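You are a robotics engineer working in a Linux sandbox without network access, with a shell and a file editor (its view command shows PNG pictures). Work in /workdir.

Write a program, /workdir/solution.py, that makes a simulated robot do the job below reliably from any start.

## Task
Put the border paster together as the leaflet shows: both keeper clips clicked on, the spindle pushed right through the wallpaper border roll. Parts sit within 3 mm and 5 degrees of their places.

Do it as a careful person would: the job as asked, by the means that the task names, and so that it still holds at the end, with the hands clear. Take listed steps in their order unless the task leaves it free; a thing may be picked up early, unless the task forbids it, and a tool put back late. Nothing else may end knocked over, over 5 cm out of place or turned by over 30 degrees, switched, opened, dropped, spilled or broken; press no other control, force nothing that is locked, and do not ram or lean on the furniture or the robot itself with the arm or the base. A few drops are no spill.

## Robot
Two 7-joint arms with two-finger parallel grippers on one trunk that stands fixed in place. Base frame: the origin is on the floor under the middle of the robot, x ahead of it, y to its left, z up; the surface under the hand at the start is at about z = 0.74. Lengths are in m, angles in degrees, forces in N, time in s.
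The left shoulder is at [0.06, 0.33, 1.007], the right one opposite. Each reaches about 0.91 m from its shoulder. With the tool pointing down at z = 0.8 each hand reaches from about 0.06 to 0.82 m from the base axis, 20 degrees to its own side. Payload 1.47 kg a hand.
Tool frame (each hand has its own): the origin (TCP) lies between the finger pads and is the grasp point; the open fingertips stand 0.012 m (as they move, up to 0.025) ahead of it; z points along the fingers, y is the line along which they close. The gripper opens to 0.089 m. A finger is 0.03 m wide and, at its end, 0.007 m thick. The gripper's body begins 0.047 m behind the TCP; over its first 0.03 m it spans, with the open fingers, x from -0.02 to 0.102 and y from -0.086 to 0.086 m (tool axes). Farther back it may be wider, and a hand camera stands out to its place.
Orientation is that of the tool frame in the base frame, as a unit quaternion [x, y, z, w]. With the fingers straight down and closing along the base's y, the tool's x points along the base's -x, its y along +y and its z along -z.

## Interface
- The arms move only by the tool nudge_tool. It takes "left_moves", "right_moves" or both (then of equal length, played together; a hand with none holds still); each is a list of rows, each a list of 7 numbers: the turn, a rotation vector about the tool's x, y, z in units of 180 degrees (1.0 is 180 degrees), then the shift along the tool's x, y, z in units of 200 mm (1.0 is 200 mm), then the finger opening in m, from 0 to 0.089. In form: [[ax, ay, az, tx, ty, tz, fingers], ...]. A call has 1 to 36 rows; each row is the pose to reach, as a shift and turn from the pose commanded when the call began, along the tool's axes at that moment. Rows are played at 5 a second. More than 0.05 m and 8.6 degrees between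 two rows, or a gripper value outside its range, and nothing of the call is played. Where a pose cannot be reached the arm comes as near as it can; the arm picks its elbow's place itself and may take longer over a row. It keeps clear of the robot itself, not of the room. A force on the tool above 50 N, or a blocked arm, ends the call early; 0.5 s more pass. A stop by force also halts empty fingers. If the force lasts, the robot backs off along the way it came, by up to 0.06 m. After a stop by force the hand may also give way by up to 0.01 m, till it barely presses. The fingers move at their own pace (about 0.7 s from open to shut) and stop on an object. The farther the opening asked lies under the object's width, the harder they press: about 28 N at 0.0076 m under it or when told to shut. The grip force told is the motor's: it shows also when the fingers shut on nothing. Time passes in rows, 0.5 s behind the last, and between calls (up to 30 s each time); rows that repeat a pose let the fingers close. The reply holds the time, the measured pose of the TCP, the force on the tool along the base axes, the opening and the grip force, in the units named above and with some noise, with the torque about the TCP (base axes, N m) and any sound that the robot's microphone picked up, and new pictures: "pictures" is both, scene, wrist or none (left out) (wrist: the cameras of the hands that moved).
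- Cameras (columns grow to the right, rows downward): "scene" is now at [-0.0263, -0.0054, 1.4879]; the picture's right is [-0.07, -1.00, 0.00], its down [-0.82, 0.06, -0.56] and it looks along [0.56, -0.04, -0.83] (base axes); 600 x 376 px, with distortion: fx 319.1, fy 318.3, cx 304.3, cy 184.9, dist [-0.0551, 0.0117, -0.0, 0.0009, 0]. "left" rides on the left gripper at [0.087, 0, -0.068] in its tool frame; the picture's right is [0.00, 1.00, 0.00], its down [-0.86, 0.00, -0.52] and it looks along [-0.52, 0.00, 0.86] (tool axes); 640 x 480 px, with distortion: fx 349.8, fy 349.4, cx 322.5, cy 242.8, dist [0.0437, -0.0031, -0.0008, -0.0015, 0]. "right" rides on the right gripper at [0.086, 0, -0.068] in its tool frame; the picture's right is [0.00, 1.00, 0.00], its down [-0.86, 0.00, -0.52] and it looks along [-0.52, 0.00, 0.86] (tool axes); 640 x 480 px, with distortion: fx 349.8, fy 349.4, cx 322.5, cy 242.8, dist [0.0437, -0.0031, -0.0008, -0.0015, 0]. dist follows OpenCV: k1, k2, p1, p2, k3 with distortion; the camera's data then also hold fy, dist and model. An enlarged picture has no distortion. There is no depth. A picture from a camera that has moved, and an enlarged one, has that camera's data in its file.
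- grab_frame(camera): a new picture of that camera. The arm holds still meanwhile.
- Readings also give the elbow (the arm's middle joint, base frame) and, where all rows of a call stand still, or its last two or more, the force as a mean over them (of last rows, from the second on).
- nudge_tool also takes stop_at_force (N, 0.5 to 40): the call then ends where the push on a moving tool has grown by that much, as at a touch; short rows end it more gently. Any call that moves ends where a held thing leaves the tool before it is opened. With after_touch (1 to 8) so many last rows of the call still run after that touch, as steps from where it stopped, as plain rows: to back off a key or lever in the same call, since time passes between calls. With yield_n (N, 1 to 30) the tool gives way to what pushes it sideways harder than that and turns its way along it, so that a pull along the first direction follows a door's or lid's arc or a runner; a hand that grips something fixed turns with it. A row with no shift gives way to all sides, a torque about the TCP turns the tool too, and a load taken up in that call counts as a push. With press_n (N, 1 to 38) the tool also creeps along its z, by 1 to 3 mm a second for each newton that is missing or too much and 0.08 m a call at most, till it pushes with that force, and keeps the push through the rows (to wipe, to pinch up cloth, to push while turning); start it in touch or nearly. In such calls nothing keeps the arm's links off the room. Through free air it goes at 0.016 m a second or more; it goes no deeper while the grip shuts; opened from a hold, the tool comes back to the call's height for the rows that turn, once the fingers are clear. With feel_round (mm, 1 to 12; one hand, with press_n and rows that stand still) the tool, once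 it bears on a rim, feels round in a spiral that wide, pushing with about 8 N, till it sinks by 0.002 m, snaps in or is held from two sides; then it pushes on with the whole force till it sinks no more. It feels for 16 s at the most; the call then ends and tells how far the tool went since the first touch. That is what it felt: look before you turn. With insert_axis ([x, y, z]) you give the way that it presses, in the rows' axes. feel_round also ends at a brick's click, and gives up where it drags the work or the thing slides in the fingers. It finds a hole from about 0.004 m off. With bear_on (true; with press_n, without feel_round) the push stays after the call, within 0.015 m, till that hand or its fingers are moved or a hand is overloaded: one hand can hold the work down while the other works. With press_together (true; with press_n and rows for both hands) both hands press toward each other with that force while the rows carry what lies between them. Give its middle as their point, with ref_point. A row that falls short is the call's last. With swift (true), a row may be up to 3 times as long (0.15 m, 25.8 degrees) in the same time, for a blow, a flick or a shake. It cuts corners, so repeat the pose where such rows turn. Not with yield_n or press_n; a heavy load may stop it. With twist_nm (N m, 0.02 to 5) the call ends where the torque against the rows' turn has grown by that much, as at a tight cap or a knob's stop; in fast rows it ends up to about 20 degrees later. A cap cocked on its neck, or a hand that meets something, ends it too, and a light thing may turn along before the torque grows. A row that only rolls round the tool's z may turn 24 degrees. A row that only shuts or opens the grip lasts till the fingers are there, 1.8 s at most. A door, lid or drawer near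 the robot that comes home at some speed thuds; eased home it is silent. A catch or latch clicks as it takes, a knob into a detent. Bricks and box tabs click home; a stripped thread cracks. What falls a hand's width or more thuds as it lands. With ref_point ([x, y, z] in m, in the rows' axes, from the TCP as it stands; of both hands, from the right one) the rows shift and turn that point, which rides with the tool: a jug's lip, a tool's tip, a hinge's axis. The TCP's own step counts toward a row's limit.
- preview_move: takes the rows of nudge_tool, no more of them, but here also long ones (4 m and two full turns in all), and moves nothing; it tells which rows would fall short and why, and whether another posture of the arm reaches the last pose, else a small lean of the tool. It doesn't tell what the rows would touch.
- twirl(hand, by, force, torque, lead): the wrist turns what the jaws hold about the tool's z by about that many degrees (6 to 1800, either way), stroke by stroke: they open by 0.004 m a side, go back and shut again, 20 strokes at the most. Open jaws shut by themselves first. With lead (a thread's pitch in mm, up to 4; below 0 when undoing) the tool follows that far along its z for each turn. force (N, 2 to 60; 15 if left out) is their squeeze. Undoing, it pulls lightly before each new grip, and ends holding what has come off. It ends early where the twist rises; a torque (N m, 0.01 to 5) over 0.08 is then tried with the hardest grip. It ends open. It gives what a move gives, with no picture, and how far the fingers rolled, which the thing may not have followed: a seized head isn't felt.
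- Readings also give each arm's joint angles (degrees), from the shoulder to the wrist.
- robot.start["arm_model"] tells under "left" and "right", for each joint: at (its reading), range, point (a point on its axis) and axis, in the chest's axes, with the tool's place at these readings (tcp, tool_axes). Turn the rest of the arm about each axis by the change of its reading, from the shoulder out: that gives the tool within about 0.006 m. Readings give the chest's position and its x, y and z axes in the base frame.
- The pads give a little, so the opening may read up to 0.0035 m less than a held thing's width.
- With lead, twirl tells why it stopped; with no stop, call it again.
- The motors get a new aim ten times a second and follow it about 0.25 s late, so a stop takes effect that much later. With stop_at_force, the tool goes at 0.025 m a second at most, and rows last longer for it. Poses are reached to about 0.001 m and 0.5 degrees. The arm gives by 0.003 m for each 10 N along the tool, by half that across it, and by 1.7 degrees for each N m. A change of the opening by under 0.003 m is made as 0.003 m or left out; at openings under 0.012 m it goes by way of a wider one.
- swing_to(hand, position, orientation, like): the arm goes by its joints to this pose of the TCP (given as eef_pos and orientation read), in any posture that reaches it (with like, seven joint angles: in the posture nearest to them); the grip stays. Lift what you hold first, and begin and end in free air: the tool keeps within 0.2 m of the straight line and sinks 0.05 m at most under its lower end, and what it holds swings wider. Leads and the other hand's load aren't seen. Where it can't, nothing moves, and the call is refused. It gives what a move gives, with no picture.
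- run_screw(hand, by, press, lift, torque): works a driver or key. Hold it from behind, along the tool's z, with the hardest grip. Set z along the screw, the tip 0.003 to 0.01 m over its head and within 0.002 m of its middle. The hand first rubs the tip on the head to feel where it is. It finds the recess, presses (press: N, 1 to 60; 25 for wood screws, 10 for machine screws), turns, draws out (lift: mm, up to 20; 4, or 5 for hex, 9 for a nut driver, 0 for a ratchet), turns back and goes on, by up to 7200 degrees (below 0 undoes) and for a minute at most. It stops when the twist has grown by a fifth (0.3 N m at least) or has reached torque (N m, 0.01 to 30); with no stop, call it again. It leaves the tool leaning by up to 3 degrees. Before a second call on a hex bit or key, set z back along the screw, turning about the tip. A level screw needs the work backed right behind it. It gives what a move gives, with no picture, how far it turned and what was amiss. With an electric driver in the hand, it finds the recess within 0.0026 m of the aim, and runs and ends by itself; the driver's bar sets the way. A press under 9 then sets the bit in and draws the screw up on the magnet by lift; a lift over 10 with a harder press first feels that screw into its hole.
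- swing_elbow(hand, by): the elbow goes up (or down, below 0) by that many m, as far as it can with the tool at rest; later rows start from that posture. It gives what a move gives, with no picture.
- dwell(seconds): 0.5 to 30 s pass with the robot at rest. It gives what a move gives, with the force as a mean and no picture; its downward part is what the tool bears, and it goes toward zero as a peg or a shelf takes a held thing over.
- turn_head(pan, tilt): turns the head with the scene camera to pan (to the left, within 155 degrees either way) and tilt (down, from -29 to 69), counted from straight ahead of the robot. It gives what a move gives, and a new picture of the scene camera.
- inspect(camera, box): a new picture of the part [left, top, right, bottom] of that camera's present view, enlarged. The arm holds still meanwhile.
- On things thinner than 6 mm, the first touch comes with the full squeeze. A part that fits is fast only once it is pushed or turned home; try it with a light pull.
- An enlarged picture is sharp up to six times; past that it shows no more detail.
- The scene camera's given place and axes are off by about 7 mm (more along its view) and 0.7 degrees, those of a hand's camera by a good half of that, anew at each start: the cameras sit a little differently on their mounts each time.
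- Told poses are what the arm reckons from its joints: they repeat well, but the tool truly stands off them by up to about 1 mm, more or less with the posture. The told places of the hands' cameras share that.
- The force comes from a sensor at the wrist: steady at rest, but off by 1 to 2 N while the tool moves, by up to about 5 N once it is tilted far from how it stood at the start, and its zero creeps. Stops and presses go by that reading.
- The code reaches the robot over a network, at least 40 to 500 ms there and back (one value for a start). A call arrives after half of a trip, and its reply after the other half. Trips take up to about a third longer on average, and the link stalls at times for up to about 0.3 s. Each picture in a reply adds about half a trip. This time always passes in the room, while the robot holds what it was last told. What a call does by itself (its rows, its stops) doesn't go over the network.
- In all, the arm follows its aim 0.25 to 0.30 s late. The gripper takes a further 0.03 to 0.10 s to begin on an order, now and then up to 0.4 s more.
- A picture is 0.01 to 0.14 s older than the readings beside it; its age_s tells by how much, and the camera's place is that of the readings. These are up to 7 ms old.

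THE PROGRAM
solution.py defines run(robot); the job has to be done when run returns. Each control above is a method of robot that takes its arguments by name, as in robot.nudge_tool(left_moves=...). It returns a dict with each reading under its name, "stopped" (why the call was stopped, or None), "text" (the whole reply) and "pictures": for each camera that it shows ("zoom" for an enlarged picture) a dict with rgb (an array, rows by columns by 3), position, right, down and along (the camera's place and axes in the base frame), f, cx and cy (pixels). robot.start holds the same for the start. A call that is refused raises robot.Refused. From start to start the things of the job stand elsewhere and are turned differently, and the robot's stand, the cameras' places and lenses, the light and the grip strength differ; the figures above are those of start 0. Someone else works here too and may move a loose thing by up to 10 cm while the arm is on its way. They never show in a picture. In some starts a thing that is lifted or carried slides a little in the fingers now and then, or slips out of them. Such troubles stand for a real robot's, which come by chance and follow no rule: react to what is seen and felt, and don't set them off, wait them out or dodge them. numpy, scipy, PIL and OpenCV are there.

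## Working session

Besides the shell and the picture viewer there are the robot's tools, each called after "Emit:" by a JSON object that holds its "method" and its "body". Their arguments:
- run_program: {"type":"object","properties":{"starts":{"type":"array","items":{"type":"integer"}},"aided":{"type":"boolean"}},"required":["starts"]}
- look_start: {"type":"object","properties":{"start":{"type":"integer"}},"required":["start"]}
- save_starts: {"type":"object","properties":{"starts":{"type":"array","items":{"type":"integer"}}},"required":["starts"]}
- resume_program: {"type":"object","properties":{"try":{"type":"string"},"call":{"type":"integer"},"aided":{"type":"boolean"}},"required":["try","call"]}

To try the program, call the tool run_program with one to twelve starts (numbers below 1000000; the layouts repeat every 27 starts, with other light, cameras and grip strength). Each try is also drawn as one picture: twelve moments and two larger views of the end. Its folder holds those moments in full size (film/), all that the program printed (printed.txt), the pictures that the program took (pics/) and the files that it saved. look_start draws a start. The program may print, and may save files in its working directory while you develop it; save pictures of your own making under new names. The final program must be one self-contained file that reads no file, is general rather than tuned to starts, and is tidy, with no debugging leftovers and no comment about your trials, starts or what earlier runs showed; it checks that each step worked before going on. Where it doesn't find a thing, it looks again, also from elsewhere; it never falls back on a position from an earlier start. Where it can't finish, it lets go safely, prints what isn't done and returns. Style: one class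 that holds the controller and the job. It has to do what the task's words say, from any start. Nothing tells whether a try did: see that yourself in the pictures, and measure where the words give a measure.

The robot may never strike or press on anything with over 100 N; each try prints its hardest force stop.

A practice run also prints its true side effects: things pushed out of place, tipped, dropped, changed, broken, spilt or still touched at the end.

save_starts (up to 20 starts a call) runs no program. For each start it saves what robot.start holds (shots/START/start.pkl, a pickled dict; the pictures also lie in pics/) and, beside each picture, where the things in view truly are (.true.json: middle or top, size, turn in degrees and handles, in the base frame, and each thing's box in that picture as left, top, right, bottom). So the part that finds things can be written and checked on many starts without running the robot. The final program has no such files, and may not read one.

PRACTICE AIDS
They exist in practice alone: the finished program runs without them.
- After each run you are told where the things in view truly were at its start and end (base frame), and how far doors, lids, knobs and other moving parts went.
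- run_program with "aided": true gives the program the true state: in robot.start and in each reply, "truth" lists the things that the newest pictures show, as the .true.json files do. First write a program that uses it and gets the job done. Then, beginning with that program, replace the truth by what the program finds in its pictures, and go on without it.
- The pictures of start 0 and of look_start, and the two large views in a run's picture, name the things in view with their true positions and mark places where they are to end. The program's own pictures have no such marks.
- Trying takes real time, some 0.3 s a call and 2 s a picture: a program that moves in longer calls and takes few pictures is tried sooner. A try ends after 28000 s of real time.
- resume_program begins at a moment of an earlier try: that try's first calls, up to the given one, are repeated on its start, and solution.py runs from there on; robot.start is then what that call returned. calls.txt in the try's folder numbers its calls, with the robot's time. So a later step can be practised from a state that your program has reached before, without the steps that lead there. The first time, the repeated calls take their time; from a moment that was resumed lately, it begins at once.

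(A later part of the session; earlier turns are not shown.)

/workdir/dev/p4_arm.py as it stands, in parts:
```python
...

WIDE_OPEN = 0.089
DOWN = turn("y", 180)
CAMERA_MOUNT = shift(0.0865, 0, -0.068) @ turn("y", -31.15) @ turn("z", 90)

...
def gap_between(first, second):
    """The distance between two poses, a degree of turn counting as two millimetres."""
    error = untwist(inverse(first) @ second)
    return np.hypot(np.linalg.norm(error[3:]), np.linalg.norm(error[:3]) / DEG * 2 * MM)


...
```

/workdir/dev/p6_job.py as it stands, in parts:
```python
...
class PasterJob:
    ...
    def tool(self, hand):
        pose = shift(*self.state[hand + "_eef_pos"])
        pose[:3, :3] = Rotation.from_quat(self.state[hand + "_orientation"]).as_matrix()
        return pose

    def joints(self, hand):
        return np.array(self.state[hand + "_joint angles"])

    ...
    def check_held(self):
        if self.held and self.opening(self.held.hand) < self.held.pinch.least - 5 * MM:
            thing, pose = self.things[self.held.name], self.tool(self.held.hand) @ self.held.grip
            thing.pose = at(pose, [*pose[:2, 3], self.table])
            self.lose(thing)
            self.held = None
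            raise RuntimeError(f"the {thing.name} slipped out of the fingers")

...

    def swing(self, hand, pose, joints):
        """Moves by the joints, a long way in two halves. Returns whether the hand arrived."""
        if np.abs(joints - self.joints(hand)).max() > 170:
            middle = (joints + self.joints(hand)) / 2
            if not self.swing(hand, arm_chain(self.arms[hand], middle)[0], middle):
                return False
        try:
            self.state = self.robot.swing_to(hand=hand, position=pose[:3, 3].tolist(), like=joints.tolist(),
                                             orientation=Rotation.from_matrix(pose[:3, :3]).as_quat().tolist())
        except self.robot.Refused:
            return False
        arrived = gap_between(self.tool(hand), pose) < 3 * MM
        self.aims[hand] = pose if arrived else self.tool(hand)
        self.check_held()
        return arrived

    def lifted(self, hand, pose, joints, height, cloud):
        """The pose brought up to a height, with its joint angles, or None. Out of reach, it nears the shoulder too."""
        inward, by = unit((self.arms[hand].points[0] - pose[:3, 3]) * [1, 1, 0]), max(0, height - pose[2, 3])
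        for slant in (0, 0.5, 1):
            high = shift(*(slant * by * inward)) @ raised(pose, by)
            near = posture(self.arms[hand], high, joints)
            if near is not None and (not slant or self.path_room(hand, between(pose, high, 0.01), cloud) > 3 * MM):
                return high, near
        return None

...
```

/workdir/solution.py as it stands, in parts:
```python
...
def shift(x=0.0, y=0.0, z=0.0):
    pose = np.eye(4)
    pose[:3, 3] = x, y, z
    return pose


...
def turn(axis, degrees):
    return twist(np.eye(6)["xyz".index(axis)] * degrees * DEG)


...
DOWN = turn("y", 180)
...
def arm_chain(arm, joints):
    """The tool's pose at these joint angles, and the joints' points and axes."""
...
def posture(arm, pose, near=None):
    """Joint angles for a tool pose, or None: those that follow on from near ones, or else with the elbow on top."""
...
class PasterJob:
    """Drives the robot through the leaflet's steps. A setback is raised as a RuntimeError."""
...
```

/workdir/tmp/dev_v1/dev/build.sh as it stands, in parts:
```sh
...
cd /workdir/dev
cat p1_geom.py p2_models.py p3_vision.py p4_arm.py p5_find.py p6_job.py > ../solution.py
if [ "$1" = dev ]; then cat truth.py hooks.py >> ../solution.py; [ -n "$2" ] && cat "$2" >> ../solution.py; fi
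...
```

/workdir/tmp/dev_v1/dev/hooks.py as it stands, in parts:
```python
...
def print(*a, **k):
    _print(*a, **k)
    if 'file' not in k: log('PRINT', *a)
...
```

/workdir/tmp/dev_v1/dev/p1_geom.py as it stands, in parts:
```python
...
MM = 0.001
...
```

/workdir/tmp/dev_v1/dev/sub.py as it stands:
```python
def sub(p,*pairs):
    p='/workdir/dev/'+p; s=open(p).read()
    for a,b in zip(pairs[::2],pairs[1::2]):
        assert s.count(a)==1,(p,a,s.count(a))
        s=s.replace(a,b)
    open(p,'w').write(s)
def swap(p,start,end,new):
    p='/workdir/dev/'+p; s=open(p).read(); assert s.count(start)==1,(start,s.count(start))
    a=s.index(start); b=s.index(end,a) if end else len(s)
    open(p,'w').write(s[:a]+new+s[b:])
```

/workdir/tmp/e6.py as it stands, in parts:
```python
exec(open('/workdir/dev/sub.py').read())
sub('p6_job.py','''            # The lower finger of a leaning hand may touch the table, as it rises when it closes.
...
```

```bash
cd /workdir; sed -n 700,1030p dev/p6_job.py; ls runs 2>/dev/null | tail; ls
```

```text
        self.unloaded = self.force(plan.hand)
        boxes = hand_boxes(plan.pinch.width + plan.put.gap, plan.pinch.width)
        if self.room(self.held_at(plan.place), boxes, self.cloud()) < -2 * MM or (plan.is_astray and thing.mishaps < 2):
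            raise RuntimeError(f"the {plan.name} has slid in the fingers")
        return high

    def lag(self, hand):
        """The level shift that makes up for how far the arm stands beside its aim."""
        return shift(*np.clip((self.aims[hand] - self.tool(hand))[:2, 3], -2 * MM, 2 * MM))

    def lower_in(self, plan):
        """Lowers the held part into its place in the frame; a clip is pressed on till it snaps."""
        hand, thing = plan.hand, self.things[plan.name]
        lead, is_clip, high = thing.kind.lead, thing.kind.name == "clip", self.hover(plan)
        if high > lead + 0.03:
            self.feel_to(hand, *(self.held_at(plan.place, up) for up in (high - 0.01, lead + 0.012)), step=5 * MM)
            self.measure_frame(self.measure_held())
        offsets = ((0, 0), (0, 0), (0.7, 0), (-0.7, 0), (0, 1.2), (0, -1.2), (1.4, 0), (-1.4, 0))
        for attempt, (x, y) in enumerate(offsets):
            place = shift(x * MM, y * MM) @ plan.place
            if self.feel_to(hand, *(self.held_at(place, lead + up) for up in (0.008, 0.003)), step=3 * MM) > 8 * MM:
                break
            way = [self.lag(hand) @ self.held_at(place, up) for up in (lead + 0.0025, 0.002 if is_clip else -0.0015)]
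            self.feel_to(hand, *way, step=(1.5 if is_clip else 3) * MM, force=14 if is_clip else 6)
            if (attempt or not is_clip) and (self.tool(hand) - self.held_at(place))[2, 3] > 5 * MM:
                self.feel_round(hand, 8)
            is_low = (self.tool(hand) - self.held_at(place))[2, 3] < 6 * MM
            if is_clip:
                has_snapped = is_low and self.press_till_snap(hand)
                self.ease(hand)
                if has_snapped:
                    return None
            self.measure_frame(self.measure_held())
            # Heights are hard to see from so near, the bright rod's most of all; the part is checked again once let go.
            slack = {"rod": 5.5, "clip": 2.5}.get(thing.kind.name, 3.5) * MM
            is_home = self.is_at(thing.kind, thing.pose, plan.place, slack, 4)
            if is_home and not is_clip:
                return None
            self.play(hand, between(self.aims[hand], raised(self.aims[hand], 0.005), 1 * MM))
            if is_home and self.force(hand)[2] - self.unloaded[2] < -5:
                return self.ease(hand)
            if is_home:
                # A clip looks alike on both faces, but only snaps one way up.
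                self.feel_to(hand, self.held_at(plan.place, 0.001))
                plan.grip = plan.grip @ FACES[3]
                self.let_go(plan.put.gap)
                raise RuntimeError(f"the {plan.name} is upside down")
            self.feel_to(hand, self.held_at(plan.place, lead + 0.012), force=10)
            self.measure_frame(self.measure_held())
        raise RuntimeError(f"the {plan.name} does not go into its place")

    def push_through(self, plan):
        """Pushes the held spindle through both walls and the roll, giving way to what presses it from aside."""
        hand, thing = plan.hand, self.things[plan.name]
        high = self.hover(plan, SPINDLE_RUN)
        self.feel_to(hand, self.held_at(plan.place, high - 0.01, SPINDLE_RUN), self.held_at(plan.place, 0, SPINDLE_RUN),
                     step=5 * MM)
        self.measure_frame(self.measure_held())
        knob, self.unloaded, out, give = shift(x=0.095), self.force(hand), SPINDLE_RUN, np.zeros(3)
        steer, reached = np.zeros(2), SPINDLE_RUN
        for aside in ((0, 0), (0, 0), (1.3, 0), (-1.3, 0), (2.6, 0), (-2.6, 0), (0, 1), (0, -1),
                      (0, 0), (0.7, 0), (-0.7, 0)):
            pitch, yaw = steer + np.array(aside) * (1 if reached == SPINDLE_RUN else 0.4)
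            swivel = knob @ turn("y", pitch) @ turn("z", yaw) @ inverse(knob)
            place = shift(*plan.place[:3, 3]) @ swivel @ at(plan.place, 0)
            for goal in [goal for goal in (0.15, 0.1, 0.05, 0.03, 0.01, -0.001) if goal < out - 0.001]:
                way = [self.held_at(shift(*give) @ place, 0, far) for far in (out, goal)]
                short, out = self.feel_to(hand, *way, step=3 * MM, force=7), goal
                give += (self.force(hand) - self.unloaded) @ self.frame.pose[:3, :3] * [0, 0.12 * MM, 0.25 * MM]
                if short > 4 * MM:
                    break
            self.measure_frame(self.measure_held())
            out = (inverse(self.frame.pose @ plan.place) @ thing.pose)[0, 3]
            # A spindle that twice stops just short of home has its knob against the wall.
            if out < 1.5 * MM or max(out, reached) < 4.5 * MM:
                return
            if out < reached - 0.02 or out < 4.5 * MM:
                steer, reached = np.array([pitch, yaw]), out
            out, give = min(out + 0.01, SPINDLE_RUN), give * [0, 0, 0.5]
            self.feel_to(hand, self.held_at(shift(*give) @ place, 0, out), force=10)
        self.feel_to(hand, self.held_at(place, 0, SPINDLE_RUN), force=10)
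        raise RuntimeError("the spindle does not go through")

    def is_seen_at(self, thing, place, views):
        """Whether pictures show a part at this place in the frame. In doubt it is looked at from other sides too."""
        for bearing in (120, -120, None):
            if views:
                self.measure_frame(views[-1])
                pose, others = self.frame.pose @ place, self.others(thing.name)
                fit = fit_edges(views, thing.kind.shape, pose, [3 * DEG] * 3 + [2 * MM] * 3, 3 * MM, screens_of(others))
                if (fit.share > 0.74 - 0.04 * len(views) and colour_share(views, thing.kind, pose, others) > 0.3
                        and self.is_at(thing.kind, fit.pose, place, 3 * MM, 5)):
                    return True
            view = bearing and self.look_at((self.frame.pose @ place)[:3, 3], bearing, 60, 0.24)
            views = views + [view] if view else views
        return False

    def check_fitted(self, thing):
        if not self.is_seen_at(thing, thing.place, [self.look(self.active)]):
            self.set_place(thing, None)
            self.lose(thing)
            raise RuntimeError(f"the {thing.name} did not stay at its place")

    def fit_part(self, thing, place):
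        plan = self.take(thing.name, lambda thing: self.plan_fitting(thing, place))
        self.lift()
        (self.push_through if thing.name == "spindle" else self.lower_in)(plan)
        self.set_place(thing, plan.place)
        self.let_go(plan.put.gap)

    # ------------------------------------------------------------ making room

    def can_be_righted(self, thing):
        """Whether a tumbled part could be set upright on the spot."""
        lie = shift(*thing.pose[:2, 3]) @ laid(thing.kind, FACES[0], self.table + TUMBLE_DROP)
        return self.plan(thing, [(0, lie @ turn("z", yaw)) for yaw in range(0, 360, 45)], self.way_up)

    def clear_way(self, thing, place):
        """Moves the part, or one that hems it in, so that it can be fitted. Returns whether that was possible."""
        floor = self.table + TUMBLE_DROP * is_tumbled(thing)
        options = [(thing, resting(thing.kind, floor)[0], lambda: self.plan_fitting(thing, place))]
        if not next(self.picks(thing), None):
            options += [(other, resting(other.kind, self.table)[0], lambda: next(self.picks(thing), None))
                        for other in self.loose() if other.kind.pinches and other.name not in ("frame", thing.name)
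                        and np.linalg.norm((other.pose - thing.pose)[:2, 3]) < 0.2
                        and next(self.picks(thing, but=[other.name]), None)]
        # What cannot be set upright at once goes by way of another face, or first comes out into the open as it lies.
        if is_tumbled(thing):
            lies = [laid(thing.kind, face, floor) for face in (FACES[2:3] if thing.name == "wiper" else FACES[1:])]
            options += [(thing, lie, lambda: self.can_be_righted(thing)) for lie in lies[:2]]
            options += [(thing, lie, lambda: True) for lie in lies[::-1]]
        for moved, lie, helps in options:
            pose = self.helpful_pose(moved, lie, helps)
            if pose is not None:
                self.set_aside(moved, pose)
                return True
        return False

    def plan_handover(self, thing):
        """A plan for one hand to hold a part up by an end, with the other hand's grip on its other end; or None."""
        def offset(grip):
            """How far along the part a square grip lies."""
            return inverse(grip)[0, 3] * (abs(grip[0, 0]) > 0.99)

        for giver, taker in (HANDS, HANDS[::-1]):
            meeting = meeting_pose(thing.pose, -np.sign(self.arms[taker].points[0, 1]), self.table + 0.22)
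            picks = [pick for pick in self.picks(thing) if pick.hand == giver and abs(offset(pick.grip)) > 0.025]
            plan = self.plan(thing, [(0, meeting)], lambda tool: [tool], picks)
            for _, pinch, grip in grips(thing.kind, meeting) if plan else ():
                is_other_end = offset(grip) * offset(plan.grip) < 0 and abs(offset(grip) - offset(plan.grip)) > 0.07
                if pinch.axis == 1 and is_other_end:
                    tool = meeting @ inverse(grip)
                    if self.stance(taker, [tool, tool @ shift(z=-0.09)], pinch, PICK_GAPS, np.zeros((0, 3))):
                        plan.next = SimpleNamespace(hand=taker, name=thing.name, pinch=pinch, grip=grip)
                        return plan
        return None

    def hand_over(self, thing):
        """Sets a wiper that lies on its side upright, which takes both hands. Returns whether that was done."""
        if thing.name != "wiper" or not is_tumbled(thing) or not self.plan_handover(thing):
            return False
        first = self.take(thing.name, self.plan_handover)
        second, cloud = first.next, self.cloud()
        spots = self.free_poses(thing, resting(thing.kind, self.table)[0])
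        stances = (self.best_stance(second.hand, alike(thing.kind, pose), self.way_up, second.grip, second.pinch,
                                    PUT_GAPS, cloud) for pose in spots)
        second.pick = next(filter(None, stances), None)
        if second.pick is None:
            raise RuntimeError(f"found no spot for the {thing.name}")
        self.lift()
        self.travel(first.hand, first.put.tool, first.put.joints)
        self.measure_held()
        tool, self.active = thing.pose @ inverse(second.grip), None
        self.travel(second.hand, tool @ shift(z=-0.09))
        self.set_opening(second.hand, second.pinch.width + PICK_GAPS[0])
        has_hold = self.feel_to(second.hand, tool) < 4 * MM and self.close_on(second.hand, second.pinch)
        self.held, self.active = (second, first.hand) if has_hold else (first, second.hand)
        self.set_opening(self.active, 0.045)
        self.glide(self.active, self.aims[self.active] @ shift(z=-0.09), 0.02)
        if not has_hold:
            raise RuntimeError(f"the other hand missed the {thing.name}")
        self.set_down(second.pick.pose, second.pick.joints)
        return True

    def plan_drag(self, pinch, path):
        """A hand and grip to drag the frame along a path given in its own axes, or None."""
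        poses = [self.frame.pose @ step for step in path]
        cloud = self.cloud([name for name, thing in self.things.items() if thing.place is not None or name == "frame"])
        choices = [grip for _, choice, grip in grips(self.frame.kind, poses[0]) if choice is pinch]
        for grip, hand in itertools.product(choices[:6], HANDS):
            tools = [pose @ inverse(grip) for pose in poses]
            pick = self.stance(hand, self.way_up(tools[0]), pinch, PICK_GAPS[1:], self.cloud(["frame"]))
            joints, boxes = pick and pick.joints, hand_boxes(0.03, pinch.width)
            for tool in tools + self.way_up(tools[-1]):
                if leeway(self.arms[hand], joints) < 10 or self.room(tool, boxes, cloud) < 5 * MM:
                    break
                joints = solve_joints(self.arms[hand], tool, joints)
            else:
                pick.pose = poses[0]
                return SimpleNamespace(hand=hand, name="frame", pinch=pinch, grip=grip, pick=pick)
        return None

    def choose_drag(self, steps):
        """The shortest drag after which the places of these steps can all be got at."""
        start = self.frame.pose
        cloud = self.cloud([name for name, thing in self.things.items() if thing.place is not None or name == "frame"])
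        cloud = cloud[np.linalg.norm(cloud[:, :2] - start[:2, 3], axis=1) < 0.4][::2]
        body = np.array([[(-92, -1, -10), (92, 106, 115)]]) * MM
        pinches = [pinch for pinch in self.frame.kind.pinches if self.plan_drag(pinch, [np.eye(4)])]
        for pinch, path in itertools.islice(drags(pinches), 1000):
            if self.on_worktop(apply(start @ path[-1], self.frame.kind.shape.corners)) and all(
                    room_in(body, apply(inverse(start @ step), cloud)) > 0.01 for step in path[::-1]):
                self.move_frame_to(start @ path[-1])
                is_helpful = all(self.has_access(kind, place) for kind, place in steps[::-1])
                self.move_frame_to(start)
                if is_helpful and self.plan_drag(pinch, path):
                    return pinch, path
        raise RuntimeError("found no better spot for the frame")

    def drag_frame(self, steps):
        pinch, path = self.choose_drag(steps)
        plan = self.take("frame", lambda frame: self.plan_drag(pinch, path))
        tools = [self.frame.pose @ step @ inverse(plan.grip) for step in path]
        self.play(plan.hand, [pose for a, b in zip(tools, tools[1:]) for pose in between(a, b, 3 * MM)])
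        self.move_frame_to(self.tool(plan.hand) @ plan.grip)
        self.let_go(plan.pick.gap)
        self.observe(self.look(plan.hand), "frame")

    # ------------------------------------------------------------ the steps

    def advance(self, steps):
        """Does one thing toward the first of the steps. Returns whether that step is done."""
        kind, place = steps[0]
        if not self.search("frame"):
            raise RuntimeError("the frame is nowhere to be seen")
        for thing in self.fitted():
            if np.allclose(thing.place[:3, 3], place[:3, 3]):
                self.check_fitted(thing)
                return True
        # A part that was lost over its place may have dropped right into it.
        for thing in self.loose():
            is_over_place = np.linalg.norm((thing.pose - self.frame.pose @ place)[:2, 3]) < 0.02
            if thing.kind is kind and thing.lost and is_over_place and self.is_seen_at(thing, place, []):
                self.note(thing.name, self.frame.pose @ place, thing.view)
                if kind.name != "clip" or thing.was_fitted:
                    self.set_place(thing, place)
                    return True
        names = [name for name, sort in self.roster.items()
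                 if sort is kind and (name not in self.things or self.things[name].place is None)]
        if not any([self.search(name) for name in names]):
            raise RuntimeError(f"the {kind.name} is nowhere to be seen")
        # The frame is moved only when that is needed, and before the loose roll lies in it.
        ahead = steps[:2] if kind.name == "roll" else steps[:1]
        if not all(self.has_access(*step) for step in ahead):
            self.drag_frame(ahead)
            return False
        parts = [thing for thing in self.loose() if thing.kind is kind and not thing.lost]
        parts = [thing for thing in parts if self.is_in_frame(thing)] or parts
        plans = [plan for plan in (self.plan_fitting(thing, place) for thing in parts if not is_tumbled(thing)) if plan]
        if plans:
            self.fit_part(self.things[min(plans, key=lambda plan: plan.cost).name], place)
        elif not any(self.hand_over(thing) or self.clear_way(thing, place) for thing in parts):
            for thing in parts:
                thing.lost = True
            raise RuntimeError(f"found no way to take the {kind.name}")
        return False

    def put_back(self):
        """Returns what the hand holds to where it was taken from. What sticks fast is let go where it is."""
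        held = self.held
        if held is None:
            return
        if held.name != "frame" and self.feel_to(held.hand, raised(self.aims[held.hand], 0.03), force=8) < 5 * MM:
            self.set_down(held.pick.pose, held.pick.joints)
        else:
            self.ease(held.hand)
            self.let_go(PUT_GAPS[-1])

    def attempt(self, action, *arguments):
        """Runs an action. Returns its result, or None after a setback."""
        try:
            return action(*arguments) or False
        except (RuntimeError, ValueError, cv2.error, self.robot.Refused) as setback:
            print(f"Setback: {setback}.")
            return None

    def prepare(self):
        if "frame" not in self.things:
            self.find_frame()
        for hand in HANDS[::-1]:
            if self.mounts[hand] is CAMERA_MOUNT and self.search("frame"):
                self.calibrate(hand)
        self.survey()
        return True

    def work(self, steps):
        """Does the steps in their order. Returns those that are left."""
        tries = 0
        while steps and tries < 14:
            tries += 1
            outcome = None if self.attempt(self.put_back) is None else self.attempt(self.advance, steps)
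            if outcome:
                steps, tries = steps[1:], 0
            elif outcome is None:
                # Whatever went wrong may have shifted the frame, so it is looked at anew.
                self.frame.lost = True
        return steps

    def run(self):
        steps = [(self.kinds[name], place) for name, place in make_steps()]
        if any(self.attempt(self.prepare) for _ in range(3)):
            # The wiper and the rod only lie in their slots, so they are checked once more at the end.
            steps = self.work(steps) or self.work([step for step in steps if step[0].name in ("wiper", "rod")])
        self.finish(steps)

    def finish(self, steps):
        """Frees the hands and tells how things stand."""
        if self.attempt(self.put_back) is None and self.held:
            self.attempt(self.let_go, PUT_GAPS[0])
        if self.active:
            self.attempt(self.park, self.active)
        print("Not done: " + ", ".join(kind.name for kind, _ in steps) if steps else "The paster is put together.")


def run(robot):
    PasterJob(robot).run()
040_start260
041_start247
041_start255
041_start258
041_start262
041_start294
041_start303
042_start255
043_start255
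044_start255
__pycache__
dev
pics
runs
shots
solution.py
start0
tmp
```

```bash
cd /workdir; grep -n swing_to runs/041_start255/calls.txt | head -8 | cut -c1-330; cat tmp/sw.py; cat runs/041_start255/printed.txt; cat runs/041_start258/printed.txt
```

```text
2:2 6.0 s swing_to
4:4 11.1 s swing_to
6:6 17.9 s swing_to
8:8 23.7 s swing_to
10:10 27.4 s swing_to
12:12 31.7 s swing_to
14:14 37.5 s swing_to
15:15 40.7 s swing_to
import pickle,sys,numpy as np
exec(open('/workdir/dev/final_v3.py').read())
np.set_printoptions(precision=3,suppress=True,linewidth=200)
st=pickle.load(open('shots/249/start.pkl','rb'))
class R: 
    start=st
    class Refused(Exception):pass
j=PasterJob(R); arm=j.arms['left']
a=np.array([-40.3, -14.6, -1.5, 119.9, -0.2, 74.7, 0.3]); b=np.array([63.5, 44.1, 0.8, 73.6, -0.7, 62.2, -23.4])
fr=shift(0.455,0.099,0.74)@turn('z',78); cloud=apply(fr,j.kinds['frame'].shape.skin)
boxes=hand_boxes(0.089,0.089)
for s in np.linspace(0,1,26):
    t=arm_chain(arm,a+(b-a)*s)[0]
    print(round(s,2),t[:3,3],round(room_in(boxes,nearby(t,cloud))*1000,1))
Setback: the frame is not where it was seen.
Setback: found no way for the arm.
Setback: found no way for the arm.
The paster is put together.
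Setback: the blue block 2 slipped out of the fingers.
Setback: found no way for the arm.
The paster is put together.
```

```bash
cd /workdir; cat > tmp/bow.py <<'EOF'
import pickle,sys,numpy as np
sys.path.insert(0,'/workdir')
from solution import *
np.set_printoptions(precision=3,suppress=True,linewidth=200)
st=pickle.load(open('shots/249/start.pkl','rb'))
class R: 
    start=st
    class Refused(Exception):pass
j=PasterJob(R); rng=np.random.default_rng(0)
arm=j.arms['left']
def rand():
    while True:
        if rng.random()<.3: p=shift(0.36,0.6,1.04)@turn('z',222)@DOWN
        else: p=shift(rng.uniform(.22,.7),rng.uniform(-.35,.5),rng.uniform(.82,1.05))@turn('z',rng.uniform(0,360))@DOWN@turn('y',rng.choice([0,0,0,15,-15,30,-30,45]))
        q=posture(arm,p)
        if q is not None: return q
def stats(a,b):
    P=np.array([arm_chain(arm,a+(b-a)*s)[0][:3,3] for s in np.linspace(0,1,13)])
    d=P[-1]-P[0]; t=np.clip((P-P[0])@d/(d@d+1e-9),0,1)
    off=np.linalg.norm(P-P[0]-t[:,None]*d,axis=1).max()
    off2=np.linalg.norm(P-np.linspace(P[0],P[-1],13),axis=1).max()
    return off,off2,min(P[0,2],P[-1,2])-P[:,2].min()
pairs=[(rand(),rand()) for _ in range(400)]
for lim in (999,60,50,40):
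    out=[];n=[]
    for a,b in pairs:
        if stats(a,b)[2]>0.04: continue
        k=int(np.abs((b-a)/([lim]*6+[170])).max())+1; n.append(k)
        qs=np.linspace(a,b,k+1)
        out.append(np.max([stats(u,v) for u,v in zip(qs,qs[1:])],axis=0))
    out=np.array(out); print(lim,len(out),'stages',np.mean(n).round(2),'max',out.max(0),'p90',np.percentile(out,90,axis=0),'n>0.2',(out[:,0]>0.2).sum())
EOF
python3 tmp/bow.py
```

```text
999 399 stages 1.1 max [0.291 0.302 0.015] p90 [0.17  0.175 0.   ] n>0.2 30
60 399 stages 1.57 max [0.101 0.103 0.008] p90 [0.06  0.062 0.   ] n>0.2 0
50 399 stages 1.77 max [0.078 0.079 0.008] p90 [0.041 0.042 0.   ] n>0.2 0
40 399 stages 2.02 max [0.05  0.051 0.008] p90 [0.032 0.032 0.   ] n>0.2 0
```

```bash
cd /workdir/dev; cat > /tmp/e.py <<'EOF'
exec(open('/workdir/dev/sub.py').read())
swap('p6_job.py', '    def swing(self, hand, pose, joints):', '    def lifted(self, hand', '''    def swing(self, hand, pose, joints):
        """Moves by the joints, in stages so short that none calls for a detour. Returns whether the hand arrived."""
        stages = int(np.abs((joints - self.joints(hand)) / SWING_STAGE).max()) + 1
        middles = np.linspace(self.joints(hand), joints, stages + 1)[1:-1]
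        for goal, like in [(arm_chain(self.arms[hand], middle)[0], middle) for middle in middles] + [(pose, joints)]:
            try:
                self.state = self.robot.swing_to(hand=hand, position=goal[:3, 3].tolist(), like=like.tolist(),
                                                 orientation=Rotation.from_matrix(goal[:3, :3]).as_quat().tolist())
            except self.robot.Refused:
                return False
            has_arrived = gap_between(self.tool(hand), goal) < 3 * MM
            self.aims[hand] = goal if has_arrived else self.tool(hand)
            self.check_held()
            if self.state["stopped"]:
                print(f"Setback: the {hand} arm was stopped on its way.")
            if not has_arrived:
                return False
        return True

''')
sub('p4_arm.py', 'WIDE_OPEN = 0.089\n', 'WIDE_OPEN = 0.089\nSWING_STAGE = (60,) * 6 + (170,)\n')
EOF
python3 /tmp/e.py; sed -n 142,175p p6_job.py; cat sub.py; cat hooks.py | head -80; cat build.sh
```

```text
        return min(rooms)

    def swing_is_clear(self, hand, start, end, cloud):
        shares = np.linspace(0, 1, 3 + int(np.abs(end - start).max() / 5))
        tools = [arm_chain(self.arms[hand], start + (end - start) * share)[0] for share in shares]
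        heights = [tool[2, 3] for tool in tools]
        return min(heights) > min(heights[0], heights[-1]) - 0.04 and self.path_room(hand, tools, cloud) > 12 * MM

    def swing(self, hand, pose, joints):
        """Moves by the joints, in stages so short that none calls for a detour. Returns whether the hand arrived."""
        stages = int(np.abs((joints - self.joints(hand)) / SWING_STAGE).max()) + 1
        middles = np.linspace(self.joints(hand), joints, stages + 1)[1:-1]
        for goal, like in [(arm_chain(self.arms[hand], middle)[0], middle) for middle in middles] + [(pose, joints)]:
            try:
                self.state = self.robot.swing_to(hand=hand, position=goal[:3, 3].tolist(), like=like.tolist(),
                                                 orientation=Rotation.from_matrix(goal[:3, :3]).as_quat().tolist())
            except self.robot.Refused:
                return False
            has_arrived = gap_between(self.tool(hand), goal) < 3 * MM
            self.aims[hand] = goal if has_arrived else self.tool(hand)
            self.check_held()
            if self.state["stopped"]:
                print(f"Setback: the {hand} arm was stopped on its way.")
            if not has_arrived:
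                return False
        return True

    def lifted(self, hand, pose, joints, height, cloud):
        """The pose brought up to a height, with its joint angles, or None. Out of reach, it nears the shoulder too."""
        inward, by = unit((self.arms[hand].points[0] - pose[:3, 3]) * [1, 1, 0]), max(0, height - pose[2, 3])
        for slant in (0, 0.5, 1):
            high = shift(*(slant * by * inward)) @ raised(pose, by)
            near = posture(self.arms[hand], high, joints)
            if near is not None and (not slant or self.path_room(hand, between(pose, high, 0.01), cloud) > 3 * MM):
def sub(p,*pairs):
    p='/workdir/dev/'+p; s=open(p).read()
    for a,b in zip(pairs[::2],pairs[1::2]):
        assert s.count(a)==1,(p,a,s.count(a))
        s=s.replace(a,b)
    open(p,'w').write(s)
def swap(p,start,end,new):
    p='/workdir/dev/'+p; s=open(p).read(); assert s.count(start)==1,(start,s.count(start))
    a=s.index(start); b=s.index(end,a) if end else len(s)
    open(p,'w').write(s[:a]+new+s[b:])


# ================= development hooks =================
import pickle, time, traceback
def angle(first, second): return np.arccos(np.clip(unit(first) @ unit(second), -1, 1)) / DEG
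np.set_printoptions(precision=2, suppress=True, linewidth=220)
LOG = open('log.txt', 'w'); VIEWS = []; JOB = None
def log(*a):
    print(f"[{JOB.state['time']:.0f}]" if JOB else '', *a, file=LOG, flush=True)
def err6(A, B):
    e = untwist(inverse(A) @ B); return np.r_[e[3:] / MM, e[:3] / DEG].round(1).tolist()
class Spy:
    def __init__(s, robot): s.r = robot; s.start = robot.start; s.Refused = robot.Refused; s.n = 0; s.truth = robot.start.get('truth'); s.snap = True
    def __getattr__(s, name):
        def call(**k):
            try: r = getattr(s.r, name)(**k)
            except s.r.Refused as e: log('   REFUSED', name, str(e)[:60], k.get('hand'), np.round(k.get('position', 0), 2), np.round(k.get('like', 0)), 'from', np.round(JOB.joints(k.get('hand', 'left')))); raise
            s.n += 1
            if r.get('truth'): s.truth = r['truth']
            h = k.get('hand') or ('left' if 'left_moves' in k else 'right')
            if r.get('stopped') and 'as much as was asked' not in r['stopped'] and 'feel_round' not in k: log(f'   #{s.n} stop', r['stopped'][:90], r[h + '_contact_force'])
            for l in r['text'].split('\n'):
                if 'sound' in l or 'heard' in l or 'microphone' in l: log(f'   #{s.n}', l[:120])
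            return r
        return call
def wrap(name, before=None, after=None):
    f = getattr(PasterJob, name)
    def g(self, *a, **k):
        if before: before(self, *a, **k)
        r = f(self, *a, **k)
        if after: after(self, r, *a, **k)
        return r
    setattr(PasterJob, name, g)
def a_look(self, v, hand, *a, **k):
    v.n = self.robot.n
    VIEWS.append(dict(n=v.n, hand=hand, pose=v.pose, tool=v.tool, doubt=v.doubt, tint=v.tint, g=self.opening(hand), table=self.table, truth=self.robot.truth, held=self.held and (self.held.name, self.held.grip.copy()),
                      before={n: (t.kind.name, t.pose.copy(), t.lost, t.place is not None) for n, t in self.things.items()}))
def note(self):
    if VIEWS: VIEWS[-1]['after'] = {n: (t.kind.name, t.pose.copy(), t.lost, t.place is not None) for n, t in self.things.items()}
wrap('look', after=a_look)
def terr(self, t):
    tr = self.robot.truth
    if not tr: return ''
    c = [T for n, T, _ in true_poses(tr if isinstance(tr, list) else tr['things']) if n == t.kind.name]
    if not c: return '?'
    T = min(c, key=lambda T: np.linalg.norm((T - t.pose)[:3, 3])); return ((t.pose - T)[:3, 3] / MM).round().astype(int).tolist()
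def b_dis(s, views, names, earlier=()): s.known = {n: t for n, t in s.things.items() if not t.lost}
def a_dis(s, r, views, names, earlier=()):
    note(s); new = [f"{n}{terr(s, t)}" for n, t in s.things.items() if not t.lost and s.known.get(n) is not t]
    un = [n for n in s.unfound() if n in names and n not in ('pot', 'leaflet')]
    if new: log(f'  #{s.robot.n} discover', 'new', *new, 'unfound', un)
wrap('discover', before=b_dis, after=a_dis)
def a_obs(s, r, v, wanted=None, earlier=()):
    b = VIEWS[-1]['before']
    moved = [f"{n}{np.linalg.norm((b[n][1] - t.pose)[:3, 3]) * 1000:.0f}" for n, t in s.things.items() if n in b and np.linalg.norm((b[n][1] - t.pose)[:3, 3]) > 0.004]
    e = terr(s, s.things[wanted]) if wanted in s.things else ''
    if moved or e == '?' or (e and max(map(abs, e)) > 1): log(f'  #{v.n} observe', wanted, e, 'moved', *moved)
wrap('observe', after=a_obs)
wrap('calibrate', after=lambda s, r, h: log('mount', h, err6(CAMERA_MOUNT, s.mounts[h]), 'table', round(s.table, 4), 'frame', s.frame.pose[:3, 3] / MM, round(heading(s.frame.pose[:, 0]), 2), terr(s, s.frame)))
wrap('fit_part', before=lambda s, t, p: log('STEP', t.name, f'#{s.robot.n}'))
wrap('set_aside', before=lambda s, t, p: log('ASIDE', t.name, f'#{s.robot.n}', (p[:3, 3] / MM).round(), round(heading(p[:, 0]))))
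wrap('choose_drag', after=lambda s, r, st: log('DRAG', f'#{s.robot.n}', r[0].point / MM, err6(np.eye(4), r[1][-1])))
wrap('drag_frame', after=lambda s, r, st: log('  dragged', s.frame.pose[:3, 3] / MM, round(heading(s.frame.pose[:, 0]), 2), terr(s, s.frame)))
wrap('search', before=lambda s, n: n in s.unfound() and log('SEARCH', n, f'#{s.robot.n}'))
def a_take(s, p, *a):
    z = p.pick.tool[:3, 2]; log(f'  took {p.hand} cost {getattr(p, "cost", 0):.1f} tilt {angle(z, np.array([0, 0, -1.])):.0f} gaps {p.pick.gap*1000:.0f}/{p.put.gap*1000 if hasattr(p, "put") else 0:.0f} g {s.opening(p.hand)*1000:.1f} F {s.state[p.hand+"_grip_force"]} q {p.pick.joints.round().astype(int).tolist()}')
wrap('take', after=a_take)
def lag(s, hand): return ((s.tool(hand) - s.aims[hand])[:3, 3] @ s.frame.pose[:3, :3] / MM).round(1).tolist()
def a_round(s, r, hand, force): log(f'   #{s.robot.n} ROUND', [l[-32:] for l in s.state['text'].split('\n') if 'first touch' in l], (s.state['stopped'] or '')[30:80])
wrap('feel_round', after=a_round)
wrap('press_till_snap', after=lambda s, r, h: log(f'   #{s.robot.n} press', r, s.state[h + '_contact_force'], 'lag', lag(s, h)))
wrap('ease', after=lambda s, r, h: log(f'   #{s.robot.n} eased', s.state[h + '_contact_force']))
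_play = PasterJob.play
def play(s, hand, poses, **o):
    r = _play(s, hand, poses, **o)
    if s.held and s.held.name == 'frame': log(f'   #{s.robot.n} dragplay', len(poses), s.state[hand + '_contact_force'], s.state[hand + '_ft_torque'], 'lag', err6(s.aims[hand], s.tool(hand)))
    return r
PasterJob.play = play
def snapshot(s, steps):
    d = {k: v for k, v in vars(s).items() if k not in ('robot', 'state', 'known')}
#!/bin/bash
# build.sh [dev [extra]]
cd /workdir/dev
cat p1_geom.py p2_models.py p3_vision.py p4_arm.py p5_find.py p6_job.py > ../solution.py
if [ "$1" = dev ]; then cat truth.py hooks.py >> ../solution.py; [ -n "$2" ] && cat "$2" >> ../solution.py; fi
python3 -m py_compile ../solution.py && wc -l ../solution.py
```

```bash
cd /workdir; dev/build.sh; cp solution.py dev/final_v4.py; awk 'length>120' solution.py | wc -l; python3 - <<'EOF'
import pickle,sys,numpy as np
sys.path.insert(0,'/workdir')
from solution import *
np.set_printoptions(precision=2,suppress=True,linewidth=200)
st=pickle.load(open('shots/249/start.pkl','rb'))
class R:
    start=st
    class Refused(Exception):pass
    def swing_to(s,hand,position,like,orientation):
        print(hand,np.round(position,3),np.round(like))
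        d=dict(j.state); d[hand+'_eef_pos']=position; d[hand+'_orientation']=orientation; d[hand+'_joint angles']=like; d['stopped']=None
        return d
j=PasterJob(R())
b=np.array([63.5, 44.1, 0.8, 73.6, -0.7, 62.2, -23.4])
print(j.joints('left'))
print(j.swing('left',arm_chain(j.arms['left'],b)[0],b))
print(j.swing('left',arm_chain(j.arms['left'],b)[0],b))
b=np.array([-40.3, -14.6, -1.5, 119.9, -0.2, 74.7, 0.3])
print(j.swing('left',arm_chain(j.arms['left'],b)[0],b))
EOF
```

```text
2250 ../solution.py
0
[  61.5  -29.1  -23.7  121.9  -11.4   85.2 -138.4]
left [ 0.41 -0.06  1.03] [ 62.   8. -11.  98.  -6.  74. -81.]
left [ 0.35 -0.26  0.84] [ 64.  44.   1.  74.  -1.  62. -23.]
True
left [ 0.35 -0.26  0.84] [ 64.  44.   1.  74.  -1.  62. -23.]
True
left [0.6  0.22 0.98] [ 12.  15.  -0.  97.  -0.  68. -12.]
left [0.36 0.6  1.04] [-40. -15.  -2. 120.  -0.  75.   0.]
True
```

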